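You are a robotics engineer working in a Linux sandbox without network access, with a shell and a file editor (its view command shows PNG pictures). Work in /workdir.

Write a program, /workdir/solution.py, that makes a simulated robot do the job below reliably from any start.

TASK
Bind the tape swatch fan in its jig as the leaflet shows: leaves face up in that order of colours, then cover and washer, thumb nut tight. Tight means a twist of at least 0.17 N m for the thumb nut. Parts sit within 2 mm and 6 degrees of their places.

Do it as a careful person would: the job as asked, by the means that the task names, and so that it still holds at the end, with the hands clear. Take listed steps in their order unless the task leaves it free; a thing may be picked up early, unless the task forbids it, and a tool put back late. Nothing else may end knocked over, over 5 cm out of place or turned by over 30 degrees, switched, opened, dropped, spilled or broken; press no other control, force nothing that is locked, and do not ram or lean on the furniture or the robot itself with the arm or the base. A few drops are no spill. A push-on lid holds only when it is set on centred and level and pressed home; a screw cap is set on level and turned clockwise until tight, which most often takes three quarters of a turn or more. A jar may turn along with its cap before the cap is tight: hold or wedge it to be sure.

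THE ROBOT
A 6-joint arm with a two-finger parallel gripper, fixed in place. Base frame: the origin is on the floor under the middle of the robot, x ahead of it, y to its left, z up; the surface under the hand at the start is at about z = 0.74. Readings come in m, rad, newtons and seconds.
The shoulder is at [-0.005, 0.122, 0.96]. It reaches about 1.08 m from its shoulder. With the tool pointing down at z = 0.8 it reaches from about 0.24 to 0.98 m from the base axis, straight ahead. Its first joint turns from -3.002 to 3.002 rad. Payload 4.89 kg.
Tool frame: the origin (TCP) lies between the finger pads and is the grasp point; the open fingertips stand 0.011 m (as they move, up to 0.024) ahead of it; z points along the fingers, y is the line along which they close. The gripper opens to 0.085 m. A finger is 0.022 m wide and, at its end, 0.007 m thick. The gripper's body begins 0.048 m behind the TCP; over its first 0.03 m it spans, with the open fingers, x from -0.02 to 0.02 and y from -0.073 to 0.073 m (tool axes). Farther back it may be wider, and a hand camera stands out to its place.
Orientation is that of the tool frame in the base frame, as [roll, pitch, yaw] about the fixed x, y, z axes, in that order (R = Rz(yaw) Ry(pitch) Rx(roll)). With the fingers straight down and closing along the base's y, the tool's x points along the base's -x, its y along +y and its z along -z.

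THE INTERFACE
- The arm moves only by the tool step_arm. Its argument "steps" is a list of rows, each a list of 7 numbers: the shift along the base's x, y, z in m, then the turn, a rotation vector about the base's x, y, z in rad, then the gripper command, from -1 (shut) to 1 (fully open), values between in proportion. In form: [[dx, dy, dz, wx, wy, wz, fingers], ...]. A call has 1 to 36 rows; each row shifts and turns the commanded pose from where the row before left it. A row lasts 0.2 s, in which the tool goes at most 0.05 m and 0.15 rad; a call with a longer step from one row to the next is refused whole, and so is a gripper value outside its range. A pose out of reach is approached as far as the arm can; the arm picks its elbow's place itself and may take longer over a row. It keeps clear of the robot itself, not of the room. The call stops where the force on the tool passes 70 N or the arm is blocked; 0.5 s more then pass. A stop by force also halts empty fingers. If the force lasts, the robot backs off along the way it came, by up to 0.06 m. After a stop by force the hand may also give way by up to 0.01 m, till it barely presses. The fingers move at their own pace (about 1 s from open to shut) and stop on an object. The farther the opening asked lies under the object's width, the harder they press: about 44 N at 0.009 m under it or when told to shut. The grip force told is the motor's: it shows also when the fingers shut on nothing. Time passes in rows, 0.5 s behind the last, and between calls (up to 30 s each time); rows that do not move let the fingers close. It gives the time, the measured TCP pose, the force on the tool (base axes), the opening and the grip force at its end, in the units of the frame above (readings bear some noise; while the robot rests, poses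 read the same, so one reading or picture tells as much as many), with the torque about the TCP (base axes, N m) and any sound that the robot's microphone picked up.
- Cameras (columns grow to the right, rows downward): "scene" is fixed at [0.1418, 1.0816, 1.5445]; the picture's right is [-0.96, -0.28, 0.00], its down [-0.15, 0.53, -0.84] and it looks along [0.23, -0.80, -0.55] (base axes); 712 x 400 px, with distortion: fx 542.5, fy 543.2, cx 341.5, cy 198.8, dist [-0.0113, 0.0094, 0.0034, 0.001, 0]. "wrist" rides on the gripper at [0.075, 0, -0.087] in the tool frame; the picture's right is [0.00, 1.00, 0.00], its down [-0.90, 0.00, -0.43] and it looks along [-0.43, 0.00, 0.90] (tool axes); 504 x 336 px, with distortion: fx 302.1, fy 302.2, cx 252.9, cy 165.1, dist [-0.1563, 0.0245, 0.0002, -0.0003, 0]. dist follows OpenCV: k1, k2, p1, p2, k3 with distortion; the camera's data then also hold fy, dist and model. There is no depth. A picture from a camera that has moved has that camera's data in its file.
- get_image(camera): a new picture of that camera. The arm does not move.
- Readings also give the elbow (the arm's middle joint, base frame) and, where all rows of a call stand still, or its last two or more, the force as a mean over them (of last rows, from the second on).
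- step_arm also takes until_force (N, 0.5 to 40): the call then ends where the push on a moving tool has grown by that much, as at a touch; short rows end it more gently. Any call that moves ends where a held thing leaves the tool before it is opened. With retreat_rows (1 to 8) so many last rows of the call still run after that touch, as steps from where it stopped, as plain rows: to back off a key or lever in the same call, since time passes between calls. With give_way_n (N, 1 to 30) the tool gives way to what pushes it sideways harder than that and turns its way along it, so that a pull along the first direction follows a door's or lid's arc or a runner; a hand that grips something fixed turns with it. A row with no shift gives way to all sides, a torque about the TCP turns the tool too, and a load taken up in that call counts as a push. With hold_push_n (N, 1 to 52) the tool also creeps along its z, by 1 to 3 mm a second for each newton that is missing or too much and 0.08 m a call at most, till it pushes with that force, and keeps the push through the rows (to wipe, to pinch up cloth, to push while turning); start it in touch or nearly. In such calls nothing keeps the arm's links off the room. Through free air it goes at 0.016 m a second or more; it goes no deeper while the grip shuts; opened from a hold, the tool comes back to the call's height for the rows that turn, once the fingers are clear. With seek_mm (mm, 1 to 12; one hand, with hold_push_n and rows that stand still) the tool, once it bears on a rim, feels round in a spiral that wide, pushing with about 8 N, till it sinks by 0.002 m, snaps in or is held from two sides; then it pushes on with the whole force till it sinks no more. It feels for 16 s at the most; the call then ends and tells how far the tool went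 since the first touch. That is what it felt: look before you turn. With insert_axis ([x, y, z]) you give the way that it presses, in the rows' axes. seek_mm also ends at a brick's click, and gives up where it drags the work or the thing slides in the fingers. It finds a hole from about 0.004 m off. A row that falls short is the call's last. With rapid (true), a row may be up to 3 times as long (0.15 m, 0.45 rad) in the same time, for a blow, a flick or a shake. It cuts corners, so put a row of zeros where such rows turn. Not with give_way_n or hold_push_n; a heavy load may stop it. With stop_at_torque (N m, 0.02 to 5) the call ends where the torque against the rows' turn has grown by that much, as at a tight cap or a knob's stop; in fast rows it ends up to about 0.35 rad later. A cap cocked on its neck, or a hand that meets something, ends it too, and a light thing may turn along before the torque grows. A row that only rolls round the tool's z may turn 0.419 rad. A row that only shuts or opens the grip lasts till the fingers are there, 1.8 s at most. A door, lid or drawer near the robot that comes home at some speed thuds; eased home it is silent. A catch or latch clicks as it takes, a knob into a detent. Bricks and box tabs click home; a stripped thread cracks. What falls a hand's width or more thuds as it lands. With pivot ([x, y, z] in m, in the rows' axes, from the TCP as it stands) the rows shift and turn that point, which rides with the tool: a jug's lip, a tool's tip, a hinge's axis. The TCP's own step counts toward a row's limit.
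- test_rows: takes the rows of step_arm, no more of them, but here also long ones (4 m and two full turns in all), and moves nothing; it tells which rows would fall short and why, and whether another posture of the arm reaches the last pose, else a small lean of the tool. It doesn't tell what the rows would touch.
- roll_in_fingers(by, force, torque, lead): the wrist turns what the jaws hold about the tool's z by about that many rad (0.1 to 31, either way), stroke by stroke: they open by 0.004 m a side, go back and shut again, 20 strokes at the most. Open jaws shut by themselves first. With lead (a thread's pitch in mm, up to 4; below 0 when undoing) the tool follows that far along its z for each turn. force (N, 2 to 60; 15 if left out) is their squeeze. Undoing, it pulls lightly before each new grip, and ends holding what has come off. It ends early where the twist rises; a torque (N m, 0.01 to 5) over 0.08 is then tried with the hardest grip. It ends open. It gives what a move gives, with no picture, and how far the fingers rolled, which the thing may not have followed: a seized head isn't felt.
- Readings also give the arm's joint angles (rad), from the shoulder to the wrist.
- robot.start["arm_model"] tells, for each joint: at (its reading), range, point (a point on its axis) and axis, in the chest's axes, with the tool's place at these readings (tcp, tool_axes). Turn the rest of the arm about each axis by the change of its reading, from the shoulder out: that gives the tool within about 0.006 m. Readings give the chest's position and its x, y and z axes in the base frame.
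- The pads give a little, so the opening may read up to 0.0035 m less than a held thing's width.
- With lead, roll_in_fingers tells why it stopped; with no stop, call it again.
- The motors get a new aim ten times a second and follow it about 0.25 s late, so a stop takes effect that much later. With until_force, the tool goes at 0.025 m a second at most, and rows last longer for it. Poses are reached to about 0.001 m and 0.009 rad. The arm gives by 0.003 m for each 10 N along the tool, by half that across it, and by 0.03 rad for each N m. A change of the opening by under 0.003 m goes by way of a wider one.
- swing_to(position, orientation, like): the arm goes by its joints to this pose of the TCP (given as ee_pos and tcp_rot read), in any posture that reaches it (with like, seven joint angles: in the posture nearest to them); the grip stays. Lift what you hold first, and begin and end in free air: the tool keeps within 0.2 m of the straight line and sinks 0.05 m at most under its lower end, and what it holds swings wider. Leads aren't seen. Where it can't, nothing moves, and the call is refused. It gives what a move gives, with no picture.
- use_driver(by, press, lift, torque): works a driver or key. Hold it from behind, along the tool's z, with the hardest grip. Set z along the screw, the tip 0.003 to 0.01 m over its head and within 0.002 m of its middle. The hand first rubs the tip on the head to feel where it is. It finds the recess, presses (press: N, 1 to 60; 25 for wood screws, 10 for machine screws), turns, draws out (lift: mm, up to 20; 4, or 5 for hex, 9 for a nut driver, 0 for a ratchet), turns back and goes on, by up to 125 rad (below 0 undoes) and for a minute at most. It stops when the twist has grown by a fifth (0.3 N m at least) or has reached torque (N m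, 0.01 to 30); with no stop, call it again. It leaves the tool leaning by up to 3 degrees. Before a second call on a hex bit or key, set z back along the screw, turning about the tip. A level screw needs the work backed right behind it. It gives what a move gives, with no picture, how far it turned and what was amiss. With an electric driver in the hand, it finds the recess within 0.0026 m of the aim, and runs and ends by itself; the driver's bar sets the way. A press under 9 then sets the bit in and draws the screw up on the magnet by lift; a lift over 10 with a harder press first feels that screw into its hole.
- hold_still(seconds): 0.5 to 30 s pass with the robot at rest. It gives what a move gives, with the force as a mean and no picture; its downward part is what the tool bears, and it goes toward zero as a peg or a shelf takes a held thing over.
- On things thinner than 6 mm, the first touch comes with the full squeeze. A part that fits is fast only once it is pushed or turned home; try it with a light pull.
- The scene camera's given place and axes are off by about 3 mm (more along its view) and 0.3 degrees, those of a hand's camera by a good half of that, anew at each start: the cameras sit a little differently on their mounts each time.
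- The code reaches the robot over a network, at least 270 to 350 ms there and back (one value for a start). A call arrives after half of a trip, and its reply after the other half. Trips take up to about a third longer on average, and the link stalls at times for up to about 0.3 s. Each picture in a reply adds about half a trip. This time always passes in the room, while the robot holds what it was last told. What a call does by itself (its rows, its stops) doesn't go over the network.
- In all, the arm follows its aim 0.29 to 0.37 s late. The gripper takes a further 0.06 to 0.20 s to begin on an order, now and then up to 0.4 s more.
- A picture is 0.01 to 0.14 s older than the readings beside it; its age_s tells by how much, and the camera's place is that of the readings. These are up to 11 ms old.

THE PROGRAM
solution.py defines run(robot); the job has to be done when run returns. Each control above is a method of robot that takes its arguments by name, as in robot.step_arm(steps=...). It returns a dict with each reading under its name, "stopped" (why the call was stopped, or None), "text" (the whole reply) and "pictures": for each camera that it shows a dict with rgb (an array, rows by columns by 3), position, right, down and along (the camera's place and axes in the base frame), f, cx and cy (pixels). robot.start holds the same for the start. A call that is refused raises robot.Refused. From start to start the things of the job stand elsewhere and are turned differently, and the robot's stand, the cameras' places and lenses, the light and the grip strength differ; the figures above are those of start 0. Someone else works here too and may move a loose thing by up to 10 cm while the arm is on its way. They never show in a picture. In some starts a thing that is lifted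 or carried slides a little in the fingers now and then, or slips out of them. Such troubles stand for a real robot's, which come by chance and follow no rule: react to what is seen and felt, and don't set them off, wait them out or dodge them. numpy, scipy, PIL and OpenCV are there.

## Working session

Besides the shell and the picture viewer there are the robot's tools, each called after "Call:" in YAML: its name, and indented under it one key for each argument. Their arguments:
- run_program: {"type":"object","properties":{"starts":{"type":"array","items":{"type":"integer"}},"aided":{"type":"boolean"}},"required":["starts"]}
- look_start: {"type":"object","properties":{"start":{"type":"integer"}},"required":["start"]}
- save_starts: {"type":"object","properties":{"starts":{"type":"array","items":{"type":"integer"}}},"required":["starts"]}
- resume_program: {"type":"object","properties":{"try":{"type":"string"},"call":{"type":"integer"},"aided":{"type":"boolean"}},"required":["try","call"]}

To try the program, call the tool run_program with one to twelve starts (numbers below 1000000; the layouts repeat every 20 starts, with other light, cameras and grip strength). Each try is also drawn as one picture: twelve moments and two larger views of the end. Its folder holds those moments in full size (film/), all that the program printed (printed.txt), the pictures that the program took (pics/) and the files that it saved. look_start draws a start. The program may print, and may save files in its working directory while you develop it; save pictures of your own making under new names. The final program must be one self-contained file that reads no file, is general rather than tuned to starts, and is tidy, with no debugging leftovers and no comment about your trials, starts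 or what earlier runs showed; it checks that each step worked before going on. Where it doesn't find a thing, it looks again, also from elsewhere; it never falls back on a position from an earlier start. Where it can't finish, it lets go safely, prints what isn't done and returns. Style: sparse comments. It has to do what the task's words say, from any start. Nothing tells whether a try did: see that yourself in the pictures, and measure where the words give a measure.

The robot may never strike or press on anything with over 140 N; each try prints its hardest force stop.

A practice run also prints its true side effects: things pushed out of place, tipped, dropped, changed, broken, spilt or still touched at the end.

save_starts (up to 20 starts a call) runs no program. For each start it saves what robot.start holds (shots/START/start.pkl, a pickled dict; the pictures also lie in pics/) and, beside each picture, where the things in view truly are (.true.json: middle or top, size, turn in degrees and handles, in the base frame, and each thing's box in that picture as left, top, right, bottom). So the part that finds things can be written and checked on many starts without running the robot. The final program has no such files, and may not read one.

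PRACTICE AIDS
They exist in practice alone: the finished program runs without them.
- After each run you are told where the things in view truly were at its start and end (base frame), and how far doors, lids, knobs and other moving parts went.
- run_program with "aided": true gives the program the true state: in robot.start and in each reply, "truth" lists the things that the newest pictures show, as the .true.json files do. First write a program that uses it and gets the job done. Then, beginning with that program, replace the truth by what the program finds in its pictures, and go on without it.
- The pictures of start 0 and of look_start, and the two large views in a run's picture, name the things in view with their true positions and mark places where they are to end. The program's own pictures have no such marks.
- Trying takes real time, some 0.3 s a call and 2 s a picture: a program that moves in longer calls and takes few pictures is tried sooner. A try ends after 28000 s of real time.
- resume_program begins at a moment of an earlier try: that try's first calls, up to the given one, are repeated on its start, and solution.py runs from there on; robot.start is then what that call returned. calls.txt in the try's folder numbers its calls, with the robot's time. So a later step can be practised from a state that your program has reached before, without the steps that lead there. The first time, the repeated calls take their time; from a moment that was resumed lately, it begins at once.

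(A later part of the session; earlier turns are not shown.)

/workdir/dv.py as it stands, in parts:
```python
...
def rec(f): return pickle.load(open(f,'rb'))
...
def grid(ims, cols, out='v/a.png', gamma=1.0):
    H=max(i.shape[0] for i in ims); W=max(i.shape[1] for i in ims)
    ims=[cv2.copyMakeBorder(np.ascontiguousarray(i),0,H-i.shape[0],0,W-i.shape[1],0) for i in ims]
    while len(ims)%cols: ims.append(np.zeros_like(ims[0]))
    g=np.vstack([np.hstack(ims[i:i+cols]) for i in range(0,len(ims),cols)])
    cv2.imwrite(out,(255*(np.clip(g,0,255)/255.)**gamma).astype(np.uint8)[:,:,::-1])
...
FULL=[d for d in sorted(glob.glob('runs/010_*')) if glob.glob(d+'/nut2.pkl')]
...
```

View /workdir/v/a.png

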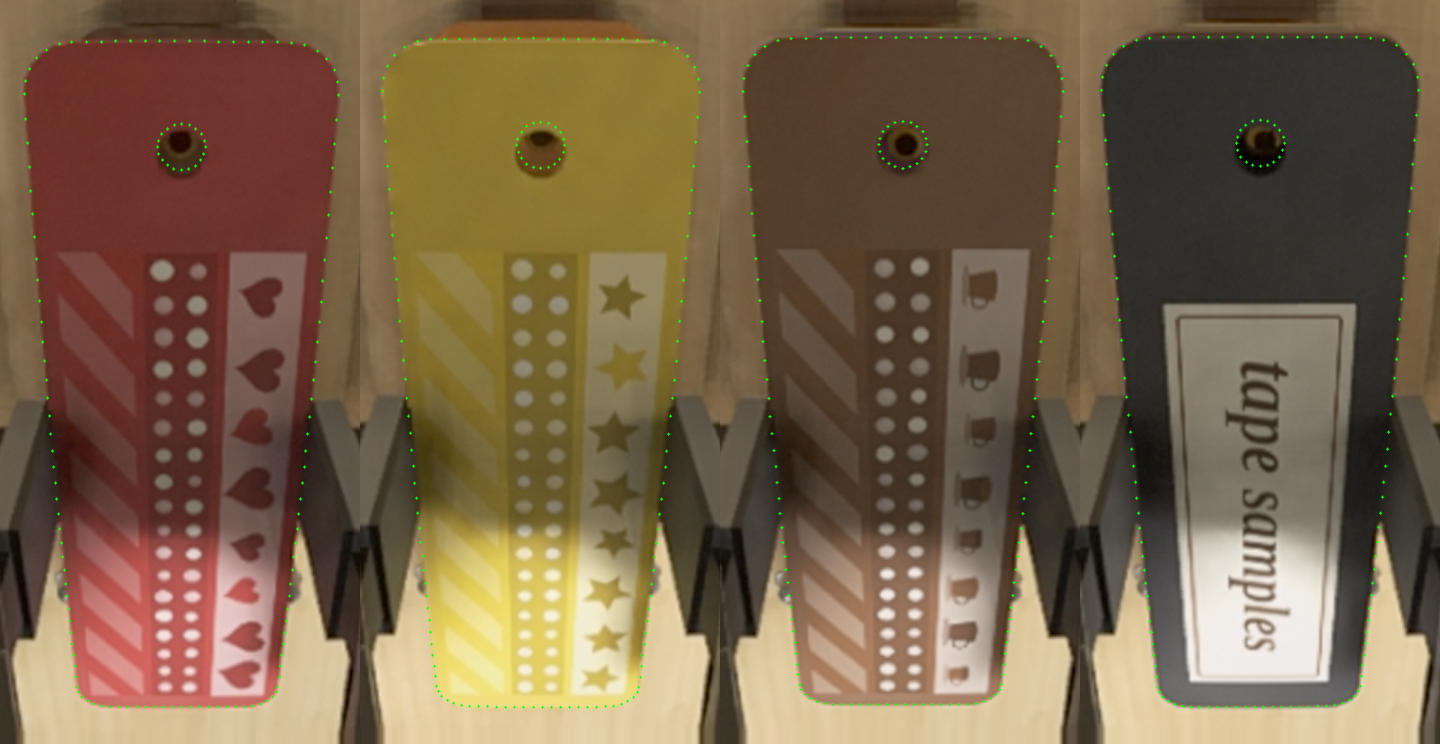

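```bash
cd /workdir; ls; cat mk.sh; cat src/10_head.py; cat src/20_view.py
```

```text
ba0.py
base.py
base2.py
core.py
dv.py
geo.py
m2.npy
mk.sh
mont.py
pics
runs
shots
show.py
solution.py
src
start0
t1.py
t2.py
v
#!/bin/bash
cd /workdir; cat src/[1-8]*.py > core.py; if [ "$1" = final ]; then cp core.py solution.py; else cat core.py src/9*.py > solution.py 2>/dev/null; fi; true
"""Binds the tape swatch fan: leaves in the leaflet's order, cover, washer, thumb nut."""
import cv2
import numpy as np
from scipy import ndimage
from scipy.optimize import least_squares, linear_sum_assignment
from scipy.spatial.transform import Rotation, Slerp

MM = 1e-3
DEG = np.pi / 180
UP = np.array([0.0, 0.0, 1.0])
WORK_AREA = np.array([[0.22, -0.70], [1.02, 0.50]])

# Part frames have their origin in the middle of the top face; a leaf's x points to its hole.
LEAF_LENGTH, LEAF_WIDTH, LEAF_CORNER = 140 * MM, 45 * MM, 7 * MM
HOLE_X, HOLE_RADIUS = 55 * MM, 3.5 * MM
THICKNESS = {"cover": 4 * MM, "washer": 2 * MM, "nut": 12 * MM}
DISC_RADIUS = {"washer": 11 * MM, "nut": 12.5 * MM}
WASHER_BORE = 3.2 * MM

# The jig's frame lies on the back board's top face, x towards the post.
BOARD_HEIGHT, PLATE_HEIGHT = 15 * MM, 8 * MM
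POST_HEIGHT, POST_RADIUS = 42 * MM, 2.5 * MM
SCREWS = np.array([[x, y, -6.5] for x in (-90, 90) for y in (-35, 35)]) * MM
PINS = np.array([[-50, y, 0] for y in (-26, 26)]) * MM

LEAFLET_WIDTH, LEAFLET_SLOPE = 0.42, 62 * DEG

# Colours as (log R/G, log B/G) after white balance.
COLOURS = {
    "red": (0.93, -0.07), "orange": (0.44, -0.80), "yellow": (0.08, -1.10),
    "green": (-0.53, -0.63), "teal": (-0.87, 0.01), "blue": (-0.37, 0.56),
    "purple": (0.30, 0.61), "pink": (0.33, 0.13), "brown": (0.33, -0.31),
}
WOOD = np.array([0.12, -0.36])
SHADES = {**COLOURS, "board": (0.29, -0.35), "nut": (0.14, -1.0), "cover": (0, 0), "washer": (0, 0)}


class Unfinished(Exception):
    """The job cannot be carried on."""


def thickness(name):
    return THICKNESS.get(name, 3 * MM)


def frame(position=(0, 0, 0), yaw=0.0, pitch=0.0, roll=0.0):
    pose = np.eye(4)
    pose[:3, :3] = Rotation.from_euler("xyz", [roll, pitch, yaw]).as_matrix()
    pose[:3, 3] = position
    return pose


def nudged(pose, change):
    """The pose shifted and turned along its own axes."""
    step = np.eye(4)
    step[:3, :3] = Rotation.from_rotvec(change[3:]).as_matrix()
    step[:3, 3] = change[:3]
    return pose @ step


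def carry(pose, points):
    return np.asarray(points, float) @ pose[:3, :3].T + pose[:3, 3]


def heading(pose):
    return np.arctan2(pose[1, 0], pose[0, 0])


def tilt(pose):
    return np.arccos(min(1.0, abs(pose[2, 2])))


def wrap(angle):
    return (angle + np.pi) % (2 * np.pi) - np.pi


def patch(x_range, y_range, step, z=0.0):
    """A grid of points over a rectangle, as rows by columns by 3."""
    x, y = np.meshgrid(np.arange(x_range[0], x_range[1] + step / 2, step),
                       np.arange(y_range[0], y_range[1] + step / 2, step))
    return np.stack([x, y, np.full_like(x, z)], axis=-1)


def box(x_range, y_range, z_range):
    return np.array([[x, y, z] for x in x_range for y in y_range for z in z_range])


def finger_reach(gap):
    """How far the fingertips stand ahead of the TCP."""
    return np.interp(gap, [0.021, 0.025, 0.045, 0.0575, 0.068, 0.085],
                     [0.024, 0.0237, 0.022, 0.0195, 0.017, 0.011])


class Camera:
    """What is learnt about the hand camera: its mount's error and its colour cast."""

    def __init__(self):
        self.mount = np.zeros(6)
        self.cast = np.zeros(2)

    def balance(self, views):
        """Sets the colour cast so that the table top has the colour of wood."""
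        area = patch((0.45, 0.75), (-0.5, 0.3), 5 * MM, 0.74)
        samples = []
        for view in views:
            values, seen = view.sample(view.raw_chroma, area)
            samples.append(values[seen])
        samples = np.concatenate(samples)
        wood = np.array([0.17, -0.42])
        for radius in (0.3, 0.15, 0.08):
            wood = np.median(samples[np.linalg.norm(samples - wood, axis=1) < radius], axis=0)
        self.cast = wood - WOOD


class View:
    """A picture of the hand camera with the geometry to measure in it."""

    def __init__(self, picture, camera, tool, gap):
        self.camera, self.tool = camera, tool
        self.rgb = np.asarray(picture["rgb"])[:, :, :3].astype(np.float32)
        self.focal = np.array([picture["f"], picture.get("fy", picture["f"])])
        self.centre = np.array([picture["cx"], picture["cy"]])
        self.distortion = np.array(picture.get("dist", np.zeros(5)), float)
        u, _, vt = np.linalg.svd(np.column_stack([picture[k] for k in ("right", "down", "along")]))
        self.given = frame(picture["position"])
        self.given[:3, :3] = u @ vt
        smooth = cv2.GaussianBlur(self.rgb, (0, 0), 0.7)
        self.raw_chroma = np.log((smooth[..., [0, 2]] + 1) / (smooth[..., 1:2] + 1))
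        self.light = smooth.mean(axis=2)
        red, green, blue = np.moveaxis(smooth, 2, 0)
        self.contrast = np.dstack([self.light, 1.5 * (red - green), 1.2 * ((red + green) / 2 - blue)])
        self.clear = self._clear_of_fingers(gap)

    @property
    def pose(self):
        return nudged(self.given, self.camera.mount)

    @property
    def chroma(self):
        return (self.raw_chroma - self.camera.cast).astype(np.float32)

    def _clear_of_fingers(self, gap):
        tip, half = finger_reach(gap), gap / 2
        mask = np.ones(self.light.shape, np.uint8)
        for side in (-1, 1):
            pad = box((-0.011, 0.011), (side * half, side * (half + 0.007)), (tip, tip - 0.038))
            link = np.vstack([box((-0.014, 0.014), (side * (half + 0.002), side * (half + 0.02)), (tip - 0.028,)),
                              box((-0.02, 0.02), (side * 0.011, side * 0.066), (-0.048,))])
            for corners in (pad, link):
                hull = cv2.convexHull(self.project(carry(self.tool, corners)).round().astype(np.int32))
                cv2.fillConvexPoly(mask, hull, 0)
        margin = 5 if self.camera.mount.any() else 15
        return cv2.erode(mask, np.ones((margin, margin), np.uint8)).astype(np.float32)

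    def project(self, points):
        pose = self.pose
        local = (np.asarray(points) - pose[:3, 3]) @ pose[:3, :3]
        depth = np.maximum(local[..., 2], 1e-3)
        x, y = local[..., 0] / depth, local[..., 1] / depth
        r2 = np.minimum(x * x + y * y, 2.0)
        k1, k2, p1, p2, k3 = self.distortion
        radial = 1 + r2 * (k1 + r2 * (k2 + r2 * k3))
        bent = np.stack([x * radial + 2 * p1 * x * y + p2 * (r2 + 2 * x * x),
                         y * radial + p1 * (r2 + 2 * y * y) + 2 * p2 * x * y], axis=-1)
        return bent * self.focal + self.centre

    def at(self, image, pixels):
        """The image's values at the pixels, and which of them show the scene."""
        shape = pixels.shape[:-1]
        flat = np.clip(pixels, -1e4, 1e4).reshape(-1, shape[-1], 2).astype(np.float32)
        values = cv2.remap(image, flat, None, cv2.INTER_LINEAR, borderMode=cv2.BORDER_REPLICATE)
        seen = cv2.remap(self.clear, flat, None, cv2.INTER_LINEAR) > 0.99
        return values.reshape(shape + image.shape[2:]), seen.reshape(shape)

    def sample(self, image, points):
        return self.at(image, self.project(points))

    def likeness(self, name):
        """Per pixel, from 0 to 1, how much it has the named thing's colour."""
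        chroma, shade = self.chroma, np.array(SHADES[name], np.float32)
        from_wood = np.linalg.norm(chroma - WOOD, axis=2)
        if shade.any():
            strength = np.clip(chroma @ shade / (shade @ shade), 0.6, 1.4)
            away = np.linalg.norm(chroma - strength[..., None] * shade, axis=2)
            width = 0.06 + 0.14 * np.linalg.norm(shade)
        else:
            away, width = np.linalg.norm(chroma, axis=2), 0.16
        near = np.exp(-0.5 * (away / width) ** 4)
        return (near * np.clip(0.5 + (from_wood - away) / 0.12, 0, 1)).astype(np.float32)

    def plan(self, image, z, step, around=None, radius=None):
        """The image seen from above on the level z: grid points, values, visibility."""
        if around is None:
            eye = self.pose[:3, 3]
            around, radius = eye[:2], 1.5 * (eye[2] - z)
        low = np.maximum(WORK_AREA[0], around[:2] - radius)
        high = np.maximum(np.minimum(WORK_AREA[1], around[:2] + radius), low + 4 * step)
        grid = patch((low[0], high[0]), (low[1], high[1]), step, z)
        values, seen = self.sample(image, grid)
        return grid, values, seen


def best_place(grid, values, shape, radius, yaws):
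    """Slides and turns shape(x, y), a map of weights, over a plan. Gives (score, pose)."""
    step = grid[0, 1, 0] - grid[0, 0, 0]
    span = np.arange(-int(radius / step), int(radius / step) + 1) * step
    x, y = np.meshgrid(span, span)
    best = (-np.inf, None)
    for yaw in yaws:
        cos, sin = np.cos(yaw), np.sin(yaw)
        weights = shape(cos * x + sin * y, cos * y - sin * x).astype(np.float32)
        weights /= np.where(weights > 0, weights[weights > 0].sum(), -weights[weights < 0].sum())
        score = cv2.filter2D(values.astype(np.float32), -1, weights, borderType=cv2.BORDER_CONSTANT)
        peak = np.unravel_index(score.argmax(), score.shape)
        if score[peak] > best[0]:
            best = (float(score[peak]), frame(grid[peak], yaw))
    return best


def peaks(values, spacing, count):
    """Indices of the highest separate maxima."""
    rows, cols = np.nonzero((values == ndimage.maximum_filter(values, spacing)) & (values > 0.1))
    order = np.argsort(-values[rows, cols])[:count]
    return list(zip(rows[order], cols[order]))


def find_edges(view, points, outward, inside, reach):
    """For outline points, the edge nearby where the thing's colour (inside) ends.

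    Gives the edge pixels, the normals in the picture and a weight from 0 to 1 for each.
    """
    pixels = view.project(points)
    along = view.project(points + 1e-4 * outward[1]) - pixels
    along /= np.linalg.norm(along, axis=1, keepdims=True) + 1e-12
    normals = along[:, ::-1] * [1, -1]
    away = view.project(points + 1e-4 * outward[0]) - pixels
    normals *= np.where(np.sum(normals * away, axis=1) < 0, -1, 1)[:, None]
    offsets = np.arange(-reach - 2, reach + 2.01, 0.5)
    line = pixels[:, None] + offsets[:, None] * normals[:, None]
    profile = sum(view.at(view.contrast, line + shift * along[:, None])[0] for shift in (-1, 0, 1)) / 3
    member, seen = view.at(inside, line)
    slope = np.linalg.norm(profile[:, 2:] - profile[:, :-2], axis=2)[:, 2:-2]
    slope /= np.sqrt(np.maximum(profile[:, 3:-3, 0], 20) / 100)
    drop = np.clip(member[:, :-6] - member[:, 6:], 0, 1)
    offsets = offsets[3:-3]
    score = np.sqrt(slope) * (0.15 + drop) * np.exp(-0.5 * (offsets / reach) ** 2)
    rows = np.arange(len(points))
    index = 1 + score[:, 1:-1].argmax(axis=1)
    for _ in range(2):
        index = np.clip(index + np.argmax([slope[rows, index + k] for k in (-1, 0, 1)], axis=0) - 1,
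                        1, len(offsets) - 2)
    before, top, after = (slope[rows, index + k] for k in (-1, 0, 1))
    shift = np.clip(0.5 * (after - before) / np.maximum(2 * top - before - after, 1e-6), -1, 1)
    weight = np.clip((top - 1.5) / 5, 0, 1) * np.clip(0.3 + 2 * drop[rows, index], 0, 1)
    visible = seen[:, len(seen[0]) // 2 - 3:len(seen[0]) // 2 + 4].all(axis=1) & seen[rows, index + 3]
    found = pixels + (offsets[index] + 0.5 * shift)[:, None] * normals
    return found, normals, weight * visible, visible


def fit_outline(views, insides, outline, start, slack, reaches=(8, 5, 3, 2)):
    """Fits a pose to the edges in the views. slack is the spread allowed in each of its six ways.

    outline(pose, eye) gives points with their outward and running directions in the thing's frame.
    Gives the pose and the share of the visible outline that lies on an edge.
    """
    slack, change, support = np.asarray(slack, float), np.zeros(6), 0.0
    for reach in reaches:
        pose, matches = nudged(start, change * slack), []
        for view, inside in zip(views, insides):
            points, *directions = outline(carry(np.linalg.inv(pose), view.pose[:3, 3]))
            directions = [d @ pose[:3, :3].T for d in directions]
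            matches.append((view, points, *find_edges(view, carry(pose, points), directions, inside, reach)))
        weights = np.concatenate([m[4] for m in matches])
        visible = np.concatenate([m[5] for m in matches])
        if weights.sum() < 5:
            return start, 0.0

        def misses(values):
            moved = nudged(start, values * slack)
            return np.concatenate([np.sum((view.project(carry(moved, points)) - found) * normals, axis=1)
                                   for view, points, found, normals, _, _ in matches])

        scale = reach / 4
        for _ in range(4):
            miss = misses(change)
            jacobian = np.column_stack([(misses(change + 1e-3 * axis) - miss) / 1e-3 for axis in np.eye(6)])
            trust = weights / (1 + (miss / scale) ** 2) / (2 * scale) ** 2
            change = change - np.linalg.solve(jacobian.T @ (trust[:, None] * jacobian) + np.eye(6),
                                              jacobian.T @ (trust * miss) + change)
        on_edge = (np.abs(misses(change)) < 1.0) * np.minimum(1, 2 * weights)
        support = on_edge.sum() / max(visible.sum(), 0.5 * len(visible))
    return nudged(start, change * slack), support


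def ring(radius, count, centre=(0, 0, 0)):
    """Points on a level circle, with their outward directions."""
    angles = np.linspace(0, 2 * np.pi, count, endpoint=False)
    outward = np.column_stack([np.cos(angles), np.sin(angles), np.zeros(count)])
    return centre + radius * outward, outward


def silhouette(points, outward, depth, eye):
    """The rim of an upright wall, taken at its foot where the eye sees the wall."""
    facing = np.sum((eye - points) * outward, axis=1) > 0
    return points - depth * facing[:, None] * UP, outward, np.cross(UP, outward)


def leaf_rim():
    half_x, half_y = LEAF_LENGTH / 2 - LEAF_CORNER, LEAF_WIDTH / 2 - LEAF_CORNER
    points, outward = ring(LEAF_CORNER, 24)
    corner = np.abs(outward[:, :2]).min(axis=1) > 0.1
    points, outward = list(points[corner] + np.sign(outward[corner]) * [half_x, half_y, 0]), list(outward[corner])
    for side in (-1, 1):
        for x in np.linspace(-half_x, half_x, 36):
            points.append([x, side * LEAF_WIDTH / 2, 0])
            outward.append([0, side, 0])
        for y in np.linspace(-half_y, half_y, 16):
            points.append([side * LEAF_LENGTH / 2, y, 0])
            outward.append([side, 0, 0])
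    return np.array(points), np.array(outward, float)


LEAF_RIM = leaf_rim()


def leaf_outline(eye, with_hole=True):
    points, outward = LEAF_RIM
    if with_hole:
        hole, away = ring(HOLE_RADIUS, 20, (HOLE_X, 0, 0))
        points, outward = np.vstack([points, hole]), np.vstack([outward, -away])
    return silhouette(points, outward, 1 * MM, eye)


def disc_outline(name):
    def outline(eye):
        points, outward = ring(DISC_RADIUS[name], 60)
        if name == "washer":
            bore, away = ring(WASHER_BORE, 20)
            points, outward = np.vstack([points, bore]), np.vstack([outward, -away])
        return silhouette(points, outward, thickness(name), eye)
    return outline


def post_outline(lowest):
    """Both flanks of the post from the height lowest up, and the far rim of its top."""
    def outline(eye):
        towards = eye * [1, 1, 0] / np.linalg.norm(eye[:2])
        across = np.cross(UP, towards)
        heights = np.arange(lowest - POST_HEIGHT, -1.5 * MM, 1 * MM)[:, None] * UP
        sides = np.repeat([across, -across], len(heights), axis=0)
        top, outward = ring(POST_RADIUS, 24, (0, 0, -0.6 * MM))
        far = outward @ towards < -0.3
        return (np.vstack([np.tile(heights, (2, 1)) + POST_RADIUS * sides, top[far]]),
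                np.vstack([sides, outward[far]]),
                np.vstack([np.tile(UP, (len(sides), 1)), np.cross(UP, outward[far])]))
    return outline


def in_box(x, y, half_x, half_y, centre_x=0.0):
    return (np.abs(x - centre_x) <= half_x) & (np.abs(y) <= half_y)


def leaf_shape(x, y):
    inside = in_box(x, y, LEAF_LENGTH / 2, LEAF_WIDTH / 2)
    return 2.0 * inside - in_box(x, y, LEAF_LENGTH / 2 + 8 * MM, LEAF_WIDTH / 2 + 8 * MM)


def nest_shape(x, y):
    def nest(grow):
        return (in_box(x, y, 70 * MM + grow, 22.5 * MM + grow) | in_box(x, y, 78.5 * MM + grow, 12 * MM + grow)
                | in_box(x, y, 50 * MM + grow, 31 * MM + grow, 10 * MM))
    return nest(0) * np.where(nest(-8 * MM), 1.2, 2.0) - nest(8 * MM)


def leaflet_shape(x, y):
    """The sheet's lower edge, lying along y with the sheet beyond it and the table around it."""
    half = LEAFLET_WIDTH / 2
    sheet = in_box(x, y, 0.012, half, 0.012)
    return sheet * np.where(np.abs(y) > half - 0.03, 4.0, 1.0) - ~sheet * (
        in_box(x, y, 0.01, half, -0.01) + 4.0 * in_box(x, y, 0.01, half + 0.035, 0.002))


def spot_shapes(view, name, z, shape, radius, count=2):
    """Where a long thing of that colour and shape may lie in the view: (score, pose) pairs."""
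    grid, values, seen = view.plan(view.likeness(name), z, 2 * MM)
    values = values * seen
    blobs = ndimage.uniform_filter(values, 17) - 0.7 * ndimage.uniform_filter(values, 61)
    spots = []
    for row, col in peaks(blobs, 61, count):
        window = np.s_[max(row - 70, 0):row + 71, max(col - 70, 0):col + 71]
        turn = np.pi if shape is leaf_shape else 2 * np.pi
        spots.append(best_place(grid[window], values[window], shape, radius, np.arange(0, turn, 3 * DEG)))
    return spots


def spot_discs(view, name, z, count=3):
    grid, values, seen = view.plan(view.likeness(name), z, 1.5 * MM)
    span = np.arange(-16, 17) * 1.5 * MM
    x, y = np.meshgrid(span, span)
    radius = np.hypot(x, y) / DISC_RADIUS[name]

    def mean_over(mask, image):
        return cv2.filter2D(image, -1, (mask / mask.sum()).astype(np.float32))

    around = np.where(seen, values, 0.5).astype(np.float32)
    sectors = [mean_over((radius > 1.35) & (radius < 1.9) & (x * a + y * b > 0), around)
               for a, b in ((1, 0), (-1, 0), (0, 1), (0, -1))]
    score = mean_over((radius > 0.35) & (radius < 0.95), values * seen) - 1.5 * np.max(sectors, axis=0)
    return [(float(score[peak]), frame(grid[peak])) for peak in peaks(score, 21, count)]


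def leaf_colouring(view, name, pose):
    """Per pixel, how much it looks like the plain card of the leaf seen at pose."""
    ends = np.concatenate([patch((side * 58 * MM - 8 * MM, side * 58 * MM + 8 * MM), (-18 * MM, 18 * MM), 2 * MM)
                           for side in (-1, 1)])
    likeness = view.likeness(name)
    chroma, seen = view.sample(view.chroma, carry(pose, ends))
    seen &= view.sample(likeness, carry(pose, ends))[0] > 0.5
    if seen.sum() < 10:
        return likeness
    if name == "cover":
        dark = np.percentile(view.sample(view.light, carry(pose, ends))[0][seen], 50)
        return likeness * np.clip(2.2 - view.light / dark / 1.5, 0, 1).astype(np.float32)
    strength = np.linalg.norm(chroma[seen], axis=1)
    plain = np.median(chroma[seen][strength >= np.median(strength)], axis=0)
    width = 0.4 * min(np.linalg.norm(plain - WOOD), np.linalg.norm(plain)) + 0.03
    return np.exp(-0.5 * (np.linalg.norm(view.chroma - plain, axis=2) / width) ** 2).astype(np.float32)


def roughness(view, pose, x_range):
    """How patterned that stretch of a leaf is, leaving out the hole."""
    area = patch(x_range, (-18 * MM, 18 * MM), 1 * MM)
    light, seen = view.sample(view.light, carry(pose, area))
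    level = np.log(light + 10)
    detail = np.abs(level - ndimage.gaussian_filter(level, 5))
    seen &= np.hypot(np.abs(area[..., 0]) - HOLE_X, area[..., 1]) > 9 * MM
    return detail[seen].mean() if seen.sum() > 50 else np.nan


def hole_contrast(view, pose):
    rims = [view.sample(view.contrast, carry(pose, ring(radius, 16, (HOLE_X, 0, 0))[0][None]))[0][0]
            for radius in (0.4 * HOLE_RADIUS, 1.8 * HOLE_RADIUS)]
    return np.linalg.norm(rims[0].mean(axis=0) - rims[1].mean(axis=0)) / (rims[1][:, 0].mean() + 10)


def fit_leaf(view, name, guess):
    """The pose of a leaf that lies about at guess, either way round, and the fit's support."""
    inside = [leaf_colouring(view, name, guess)]
    slack = [5 * MM, 5 * MM, 8 * MM, 6 * DEG, 6 * DEG, 4 * DEG]
    pose, _ = fit_outline([view], inside, lambda eye: leaf_outline(eye, False), guess, slack, (10, 6, 4))
    ways = [pose, pose @ frame(yaw=np.pi)]
    pose = max(ways, key=lambda way: 0.1 * hole_contrast(view, way)
               - np.nan_to_num(roughness(view, way, (45 * MM, 64 * MM)), nan=0.04))
    return fit_outline([view], inside, leaf_outline, pose, slack, (3, 2))


def screw_pixels(view, jig):
    """The middles of those of the jig's screw heads that the view shows, by index."""
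    found, grey = {}, view.chroma[..., 1].copy()
    area = patch((-9 * MM, 9 * MM), (-9 * MM, 9 * MM), 0.25 * MM)
    rim = np.hypot(area[..., 0], area[..., 1]) > 7 * MM
    for index, screw in enumerate(carry(jig, SCREWS)):
        values, seen = view.sample(grey, area + screw)
        weight = np.clip((values - np.median(values[rim]) - 0.08) / 0.12, 0, 1)
        labels, count = ndimage.label(weight > 0)
        if not count:
            continue
        weight *= labels == 1 + np.argmax(ndimage.sum(weight, labels, range(1, count + 1)))
        middle = np.tensordot(weight, area, 2) / weight.sum()
        distance = np.linalg.norm(area - middle, axis=2)
        size = np.sqrt(weight.sum() / np.pi) * 0.25 * MM
        if 2.6 * MM < size < 4.6 * MM and weight[distance > size + 1.2 * MM].sum() < 0.02 * weight.sum() \
                and seen[distance < 5 * MM].all():
            found[index] = view.project(screw + middle)
    return found


def calibrate(camera, views, jig):
    """Solves for the camera's mount and the jig's place together, from the jig's screws."""
    spread = np.array([3 * MM] * 3 + [0.3 * DEG] * 3)

    def placed(values):
        return jig @ frame((values[6], values[7], 0), values[8])

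    values = np.r_[camera.mount, 0, 0, 0]
    for _ in range(3):
        seen = [(view, screw_pixels(view, placed(values))) for view in views]
        count = sum(len(pixels) for _, pixels in seen)
        if count < 4:
            return jig, 0

        def misses(trial):
            camera.mount = trial[:6]
            screws = carry(placed(trial), SCREWS)
            return np.concatenate([view.project(screws[index]) - pixel for view, pixels in seen
                                   for index, pixel in pixels.items()] + [0.2 * trial[:6] / spread])

        result = least_squares(misses, values, loss="soft_l1", f_scale=0.25, x_scale=1e-3)
        values = result.x
        camera.mount = values[:6]
    good = np.linalg.norm(result.fun[:-6].reshape(-1, 2), axis=1) < 0.7
    return placed(values), int(good.sum())


def fit_post(views, guess, lowest):
    slack = [1.5 * MM, 1.5 * MM, 0.01 * MM, 1e-4, 1e-4, 1e-4]
    return fit_outline(views, [view.likeness("nut") for view in views], post_outline(lowest),
                       frame(guess), slack, (4, 3, 2))
```

```bash
cd /workdir; cat dv.py; cat base2.py; cat t1.py; cat t2.py; ls runs
```

```text
import glob, pickle, time, sys
from core import *
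np.set_printoptions(precision=2,suppress=True,linewidth=200)
NAMES='red orange yellow green teal blue purple pink brown cover'.split()
def rec(f): return pickle.load(open(f,'rb'))
def mkview(r,cam):
    if isinstance(r,str): r=rec(r)
    a=r['arm']; v=View(r['pictures']['wrist'],cam,frame(a['ee_pos'],*a['tcp_rot'][::-1]),a['finger_gap']); v.truth=tr(r.get('truth',[])); return v
def tr(things):
    T={t['name'].split()[-1]:t for t in things if t['name']!='swatch leaf'}
    L=[t for t in things if t['name']=='swatch leaf']
    if len(L)==9: T.update(zip(NAMES,L))
    return T
def grid(ims, cols, out='v/a.png', gamma=1.0):
    H=max(i.shape[0] for i in ims); W=max(i.shape[1] for i in ims)
    ims=[cv2.copyMakeBorder(np.ascontiguousarray(i),0,H-i.shape[0],0,W-i.shape[1],0) for i in ims]
    while len(ims)%cols: ims.append(np.zeros_like(ims[0]))
    g=np.vstack([np.hstack(ims[i:i+cols]) for i in range(0,len(ims),cols)])
    cv2.imwrite(out,(255*(np.clip(g,0,255)/255.)**gamma).astype(np.uint8)[:,:,::-1])
def draw(v,pts,crop=None,scale=3,col=(0,255,0)):
    px=v.project(pts); c=px.mean(0).round().astype(int) if crop else None
    im=cv2.resize(v.rgb,None,fx=scale,fy=scale,interpolation=cv2.INTER_CUBIC)
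    for p in (px+0.5)*scale-0.5: cv2.circle(im,tuple(np.clip(p,-999,9999).round().astype(int)),1,col,-1)
    if crop: im=cv2.getRectSubPix(im,(int(crop[0]*scale),int(crop[1]*scale)),(float(c[0]*scale),float(c[1]*scale)))
    return im
FULL=[d for d in sorted(glob.glob('runs/010_*')) if glob.glob(d+'/nut2.pkl')]
OLD=sorted(glob.glob('runs/008_*'))
def setup(d):
    cam=Camera(); sv=[mkview(f,cam) for f in sorted(glob.glob(d+'/sv?.pkl'))]; cam.balance(sv)
    js=[mkview(f,cam) for f in sorted(glob.glob(d+'/jig?.pkl'))]
    if not js: return cam,sv,None,js
    t=js[0].truth['board']; jig,n=calibrate(cam,js,frame([*t['centre'][:2],0.755],np.pi/2)); cam.n=n
    return cam,sv,jig,js
import numpy as np, cv2, pickle
from scipy.spatial.transform import Rotation as Rot
def down(yaw, lean=0.0):
    return Rot.from_euler('z', yaw) * Rot.from_euler('y', -lean) * Rot.from_matrix(np.diag([-1., 1, -1]))
class Arm:
    def __init__(s, robot):
        s.r = robot; s.last = robot.start; s.g = 1.0
    @property
    def p(s): return np.array(s.last['ee_pos'], float)
    @property
    def R(s): return Rot.from_euler('xyz', s.last['tcp_rot'])
    def go(s, *way, R=None, w=None, v=0.045, hold=0, **kw):
        if w is not None: s.g = w / 0.085 * 2 - 1
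        p = s.p; rows = []
        for i, q in enumerate(way or [p]):
            d = np.array(q) - p; p = np.array(q)
            rv = (R * s.R.inv()).as_rotvec() if R is not None and i == min(1, len(way) - 1) else np.zeros(3)
            n = max(1, int(np.ceil(max(np.linalg.norm(d) / v, np.linalg.norm(rv) / 0.14))))
            rows += [[*(d / n), *(rv / n), s.g]] * n
        rows += [[0] * 6 + [s.g]] * hold
        for i in range(0, len(rows), 36):
            s.last = s.r.step_arm(steps=[list(map(float, r)) for r in rows[i:i + 36]], **kw)
            if s.last['stopped']: break
        return s.last
    def servo(s, p, R=None, tol=0.0004, n=4, **kw):
        for i in range(n):
            d = np.array(p) - s.p
            if np.linalg.norm(d[:2]) < tol and abs(d[2]) < 0.0008: break
            s.go(p, R=R, **kw)
    def shot(s, name, cam='wrist'):
        r = s.r.get_image(camera=cam); r = dict(r); r['arm'] = {k: s.last[k] for k in ('ee_pos', 'tcp_rot', 'finger_gap')}
        pickle.dump(r, open(f'{name}.pkl', 'wb'))
        return r
    def cam_to(s, target, R, dist):
        a = R.apply([-0.43, 0, 0.90]); a /= np.linalg.norm(a)
        return np.array(target) - a * dist - R.apply([0.075, 0, -0.087])
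from dv import *
import core
obs=[];ims=[]
for d in OLD+FULL:
    cam,sv,jig,js=setup(d)
    post,s=fit_post(js,carry(jig,[HOLE_X,0,POST_HEIGHT]),3*MM)
    print(d[-7:],cam.n,cam.cast,cam.mount*1e3,jig[:2,3]*1e3,round(heading(jig)/DEG,2),'post',carry(np.linalg.inv(jig),post[:3,3])*1e3,round(s,2))
    obs.append((cam,jig,[(v,screw_pixels(v,jig)) for v in js]))
    if d in (OLD[0],FULL[0]):
        for v in js:
            ims.append(draw(v,carry(post,post_outline(3*MM)(v.pose[:3,3]-post[:3,3])[0][::2]),(70,80),4))
grid(ims,5,gamma=0.7)
def f(x):
    S=np.array([[a*x[0],b*x[1],x[2]] for a in(-1,1) for b in (-1,1)]); out=[]
    for i,(cam,jig,o) in enumerate(obs):
        y=x[3+9*i:12+9*i]; cam.mount=y[:6]; P=carry(jig@frame((y[6],y[7],0),y[8]),S)
        out+=[v.project(P[k])-p for v,px in o for k,p in px.items()]
    return np.concatenate(out)
x0=np.r_[0.09,0.035,-0.0065,np.concatenate([np.r_[o[0].mount,0,0,0] for o in obs])]
r=least_squares(f,x0,loss='soft_l1',f_scale=0.25,x_scale=1e-3); print(r.x[:3]*1e3,np.std(r.fun),np.median(abs(r.fun)), r.x[3:].reshape(-1,9).mean(0)*1e3, r.x[3:].reshape(-1,9).std(0)*1e3)
from dv import *
ims=[]
FLIP=frame(roll=np.pi)
for d in OLD:
    cam,sv,jig,js=setup(d); out=[]; pre=[]; hole=[]
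    for k,n in enumerate(NAMES):
        for w in ('held','over'):
            v=mkview(f'{d}/{w}{k}.pkl',cam)
            g=v.tool@frame((0,0,0.0145))@FLIP
            ins=[leaf_colouring(v,n,g)]
            p,s=fit_outline([v],ins,leaf_outline,g,[4*MM,2*MM,3*MM,3*DEG,5*DEG,2*DEG])
            rel=np.linalg.inv(v.tool@FLIP)@p
            out.append(np.r_[rel[:3,3]*1e3,Rotation.from_matrix(rel[:3,:3]).as_rotvec()/DEG,s])
            if d==OLD[1] and w=='over' and k in (0,2,8,9): ims.append(draw(v,carry(p,leaf_outline(carry(np.linalg.inv(p),v.pose[:3,3]))[0]),(150,310),2.4))
            if w=='held':
                h,s=fit_outline([v],ins,lambda e:(lambda a,b:silhouette(a,-b,1*MM,e))(*ring(HOLE_RADIUS,20,(HOLE_X,0,0))),p,[2*MM,2*MM,1e-5,1e-4,1e-4,1e-4],(3,2))
                hole.append((np.linalg.inv(p)@h)[:2,3]*1e3)
        v=mkview(f'{d}/pre{k}.pkl',cam); t=v.truth[n]
        sp=max(spot_shapes(v,n,0.755,leaf_shape,0.085),key=lambda s:s[0]); p,s=fit_leaf(v,n,sp[1])
        pre.append(np.r_[(p[:3,3]-t['centre'])[:2]*1e3,(p[2,3]-t['foot_top_z'][1])*1e3,wrap(heading(p)-t['yaw']*DEG-np.pi)/DEG,tilt(p)/DEG,sp[0],s,roughness(v,p,(45*MM,64*MM)),roughness(v,p,(-40*MM,20*MM))])
    out=np.array(out); pre=np.array(pre)
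    print(d,'\n mean',out.mean(0),'\n std ',out.std(0),'minsup',out[:,-1].min(),'\n diff',(out[::2]-out[1::2]).std(0),'hole',np.mean(hole,0),np.std(hole,0))
    print(' pre mean',pre.mean(0),'\n     min ',pre.min(0),'\n     max ',pre.max(0))
grid(ims,4,gamma=0.7)
002_start1
003_start2
004_start2
005_start0
006_start2
007_start2
008_start13
008_start2
008_start5
008_start8
009_start2
010_start20
010_start21
010_start22
010_start23
010_start24
010_start25
010_start26
010_start27
010_start28
010_start29
```

View /workdir/start0/pics/000_scene.png

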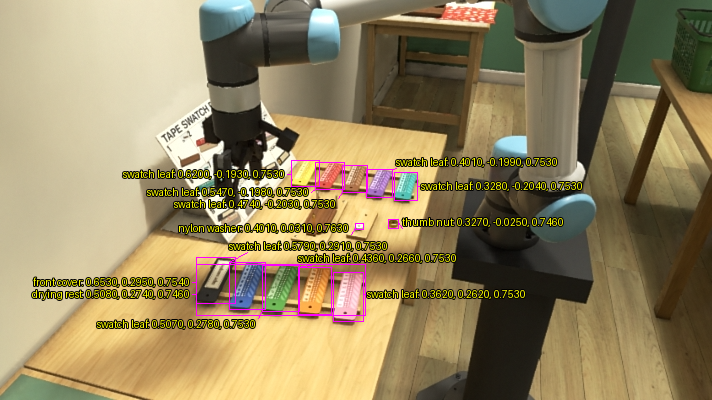

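```bash
cd /workdir; cat show.py; ls runs/010_start20 runs/007_start2; python3 -c "
from dv import *
d=FULL[0]
ims=[rec(f'{d}/{n}.pkl')['pictures']['wrist']['rgb'][:,:,:3] for n in ['sv0','sv1','sv2','sv3','leaflet','jig0']]
grid(ims,3,gamma=0.8)
r=rec(f'{d}/sv1.pkl'); 
for t in r['truth'][:20]: print(t)
"
```

```text
import sys, pickle, numpy as np, cv2
def load(f, cam='wrist'):
    r=pickle.load(open(f,'rb')); p=r['pictures']; return p.get(cam) or list(p.values())[0]
if __name__=='__main__':
    out,cols,scale=sys.argv[1],int(sys.argv[2]),float(sys.argv[3])
    ims=[]
    for f in sys.argv[4:]:
        im=load(f)['rgb'][:,:,::-1].copy() if f.endswith('pkl') else cv2.imread(f)
        im=cv2.resize(im,None,fx=scale,fy=scale,interpolation=cv2.INTER_CUBIC if scale>1 else cv2.INTER_AREA)
        cv2.putText(im,f.split('/')[-1][:-4],(3,14),0,0.5,(0,0,255),1)
        ims.append(im)
    H=max(i.shape[0] for i in ims); W=max(i.shape[1] for i in ims)
    ims=[cv2.copyMakeBorder(i,0,H-i.shape[0],0,W-i.shape[1],0) for i in ims]
    while len(ims)%cols: ims.append(np.zeros_like(ims[0]))
    cv2.imwrite(out,np.vstack([np.hstack(ims[i:i+cols]) for i in range(0,len(ims),cols)]))
runs/007_start2:
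calls.txt
done0.pkl
done1.pkl
done2.pkl
done3.pkl
done4.pkl
done5.pkl
done6.pkl
done7.pkl
done8.pkl
done9.pkl
film
film.png
held0.pkl
held1.pkl
held2.pkl
held3.pkl
held4.pkl
held5.pkl
held6.pkl
held7.pkl
held8.pkl
held9.pkl
ndown.pkl
nheld.pkl
nover.pkl
npre.pkl
over0.pkl
over1.pkl
over2.pkl
over3.pkl
over4.pkl
over5.pkl
over6.pkl
over7.pkl
over8.pkl
over9.pkl
pics
pre0.pkl
pre1.pkl
pre2.pkl
pre3.pkl
pre4.pkl
pre5.pkl
pre6.pkl
pre7.pkl
pre8.pkl
pre9.pkl
printed.txt
roll0.pkl
solution.py
wat.pkl
wdone.pkl
wdown.pkl
wheld.pkl
wover.pkl
wpre.pkl

runs/010_start20:
calls.txt
film
film.png
jig0.pkl
jig1.pkl
jig2.pkl
jig3.pkl
jig4.pkl
leaflet.pkl
nut0.pkl
nut1.pkl
nut2.pkl
pics
printed.txt
solution.py
sv0.pkl
sv1.pkl
sv2.pkl
sv3.pkl
washer0.pkl
washer1.pkl
washer2.pkl
{'name': 'swatch leaf', 'centre': [0.547, -0.198, 0.753], 'size': [0.14, 0.045, 0.003], 'yaw': -90.0, 'tilt': 0, 'foot_top_z': [0.752, 0.755]}
{'name': 'swatch leaf', 'centre': [0.436, 0.266, 0.753], 'size': [0.14, 0.045, 0.003], 'yaw': -82.0, 'tilt': 0, 'foot_top_z': [0.752, 0.755]}
{'name': 'swatch leaf', 'centre': [0.62, -0.193, 0.753], 'size': [0.14, 0.045, 0.003], 'yaw': -86.0, 'tilt': 0, 'foot_top_z': [0.752, 0.755]}
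{'name': 'swatch leaf', 'centre': [0.507, 0.278, 0.753], 'size': [0.14, 0.045, 0.003], 'yaw': -84.0, 'tilt': 0, 'foot_top_z': [0.752, 0.755]}
{'name': 'swatch leaf', 'centre': [0.328, -0.204, 0.753], 'size': [0.14, 0.045, 0.003], 'yaw': -88.0, 'tilt': 0, 'foot_top_z': [0.752, 0.755]}
{'name': 'swatch leaf', 'centre': [0.579, 0.291, 0.753], 'size': [0.14, 0.045, 0.003], 'yaw': -80.0, 'tilt': 0, 'foot_top_z': [0.752, 0.755]}
{'name': 'swatch leaf', 'centre': [0.401, -0.199, 0.753], 'size': [0.14, 0.045, 0.003], 'yaw': -90.0, 'tilt': 0, 'foot_top_z': [0.752, 0.755]}
{'name': 'swatch leaf', 'centre': [0.362, 0.262, 0.753], 'size': [0.14, 0.045, 0.003], 'yaw': -82.0, 'tilt': 0, 'foot_top_z': [0.752, 0.755]}
{'name': 'swatch leaf', 'centre': [0.474, -0.203, 0.753], 'size': [0.14, 0.045, 0.003], 'yaw': -86.0, 'tilt': 0, 'foot_top_z': [0.752, 0.755]}
{'name': 'front cover', 'centre': [0.653, 0.295, 0.754], 'size': [0.14, 0.045, 0.004], 'yaw': -82.0, 'tilt': 0, 'foot_top_z': [0.752, 0.756]}
{'name': 'nylon washer', 'centre': [0.401, 0.031, 0.763], 'size': [0.022, 0.022, 0.002], 'yaw': 88.0, 'tilt': 0, 'foot_top_z': [0.762, 0.764]}
{'name': 'thumb nut', 'centre': [0.327, -0.025, 0.746], 'size': [0.025, 0.025, 0.012], 'yaw': 51.0, 'tilt': 0, 'foot_top_z': [0.74, 0.752]}
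{'name': 'leaflet', 'centre': [0.774, -0.053, 0.873], 'size': [0.42, 0.193, 0.265], 'yaw': -93.0, 'tilt': 0, 'foot_top_z': [0.74, 1.005]}
{'name': 'back board', 'centre': [0.508, 0.005, 0.772], 'size': [0.14, 0.045, 0.049], 'yaw': -90.0, 'tilt': 0, 'foot_top_z': [0.748, 0.797]}
{'name': 'peg block', 'centre': [0.4, -0.001, 0.753], 'size': [0.12, 0.05, 0.026], 'yaw': -92.0, 'tilt': 0, 'foot_top_z': [0.74, 0.766]}
{'name': 'drying rest', 'centre': [0.474, -0.205, 0.746], 'size': [0.098, 0.35, 0.012], 'yaw': -88.0, 'tilt': 0, 'foot_top_z': [0.74, 0.752]}
```

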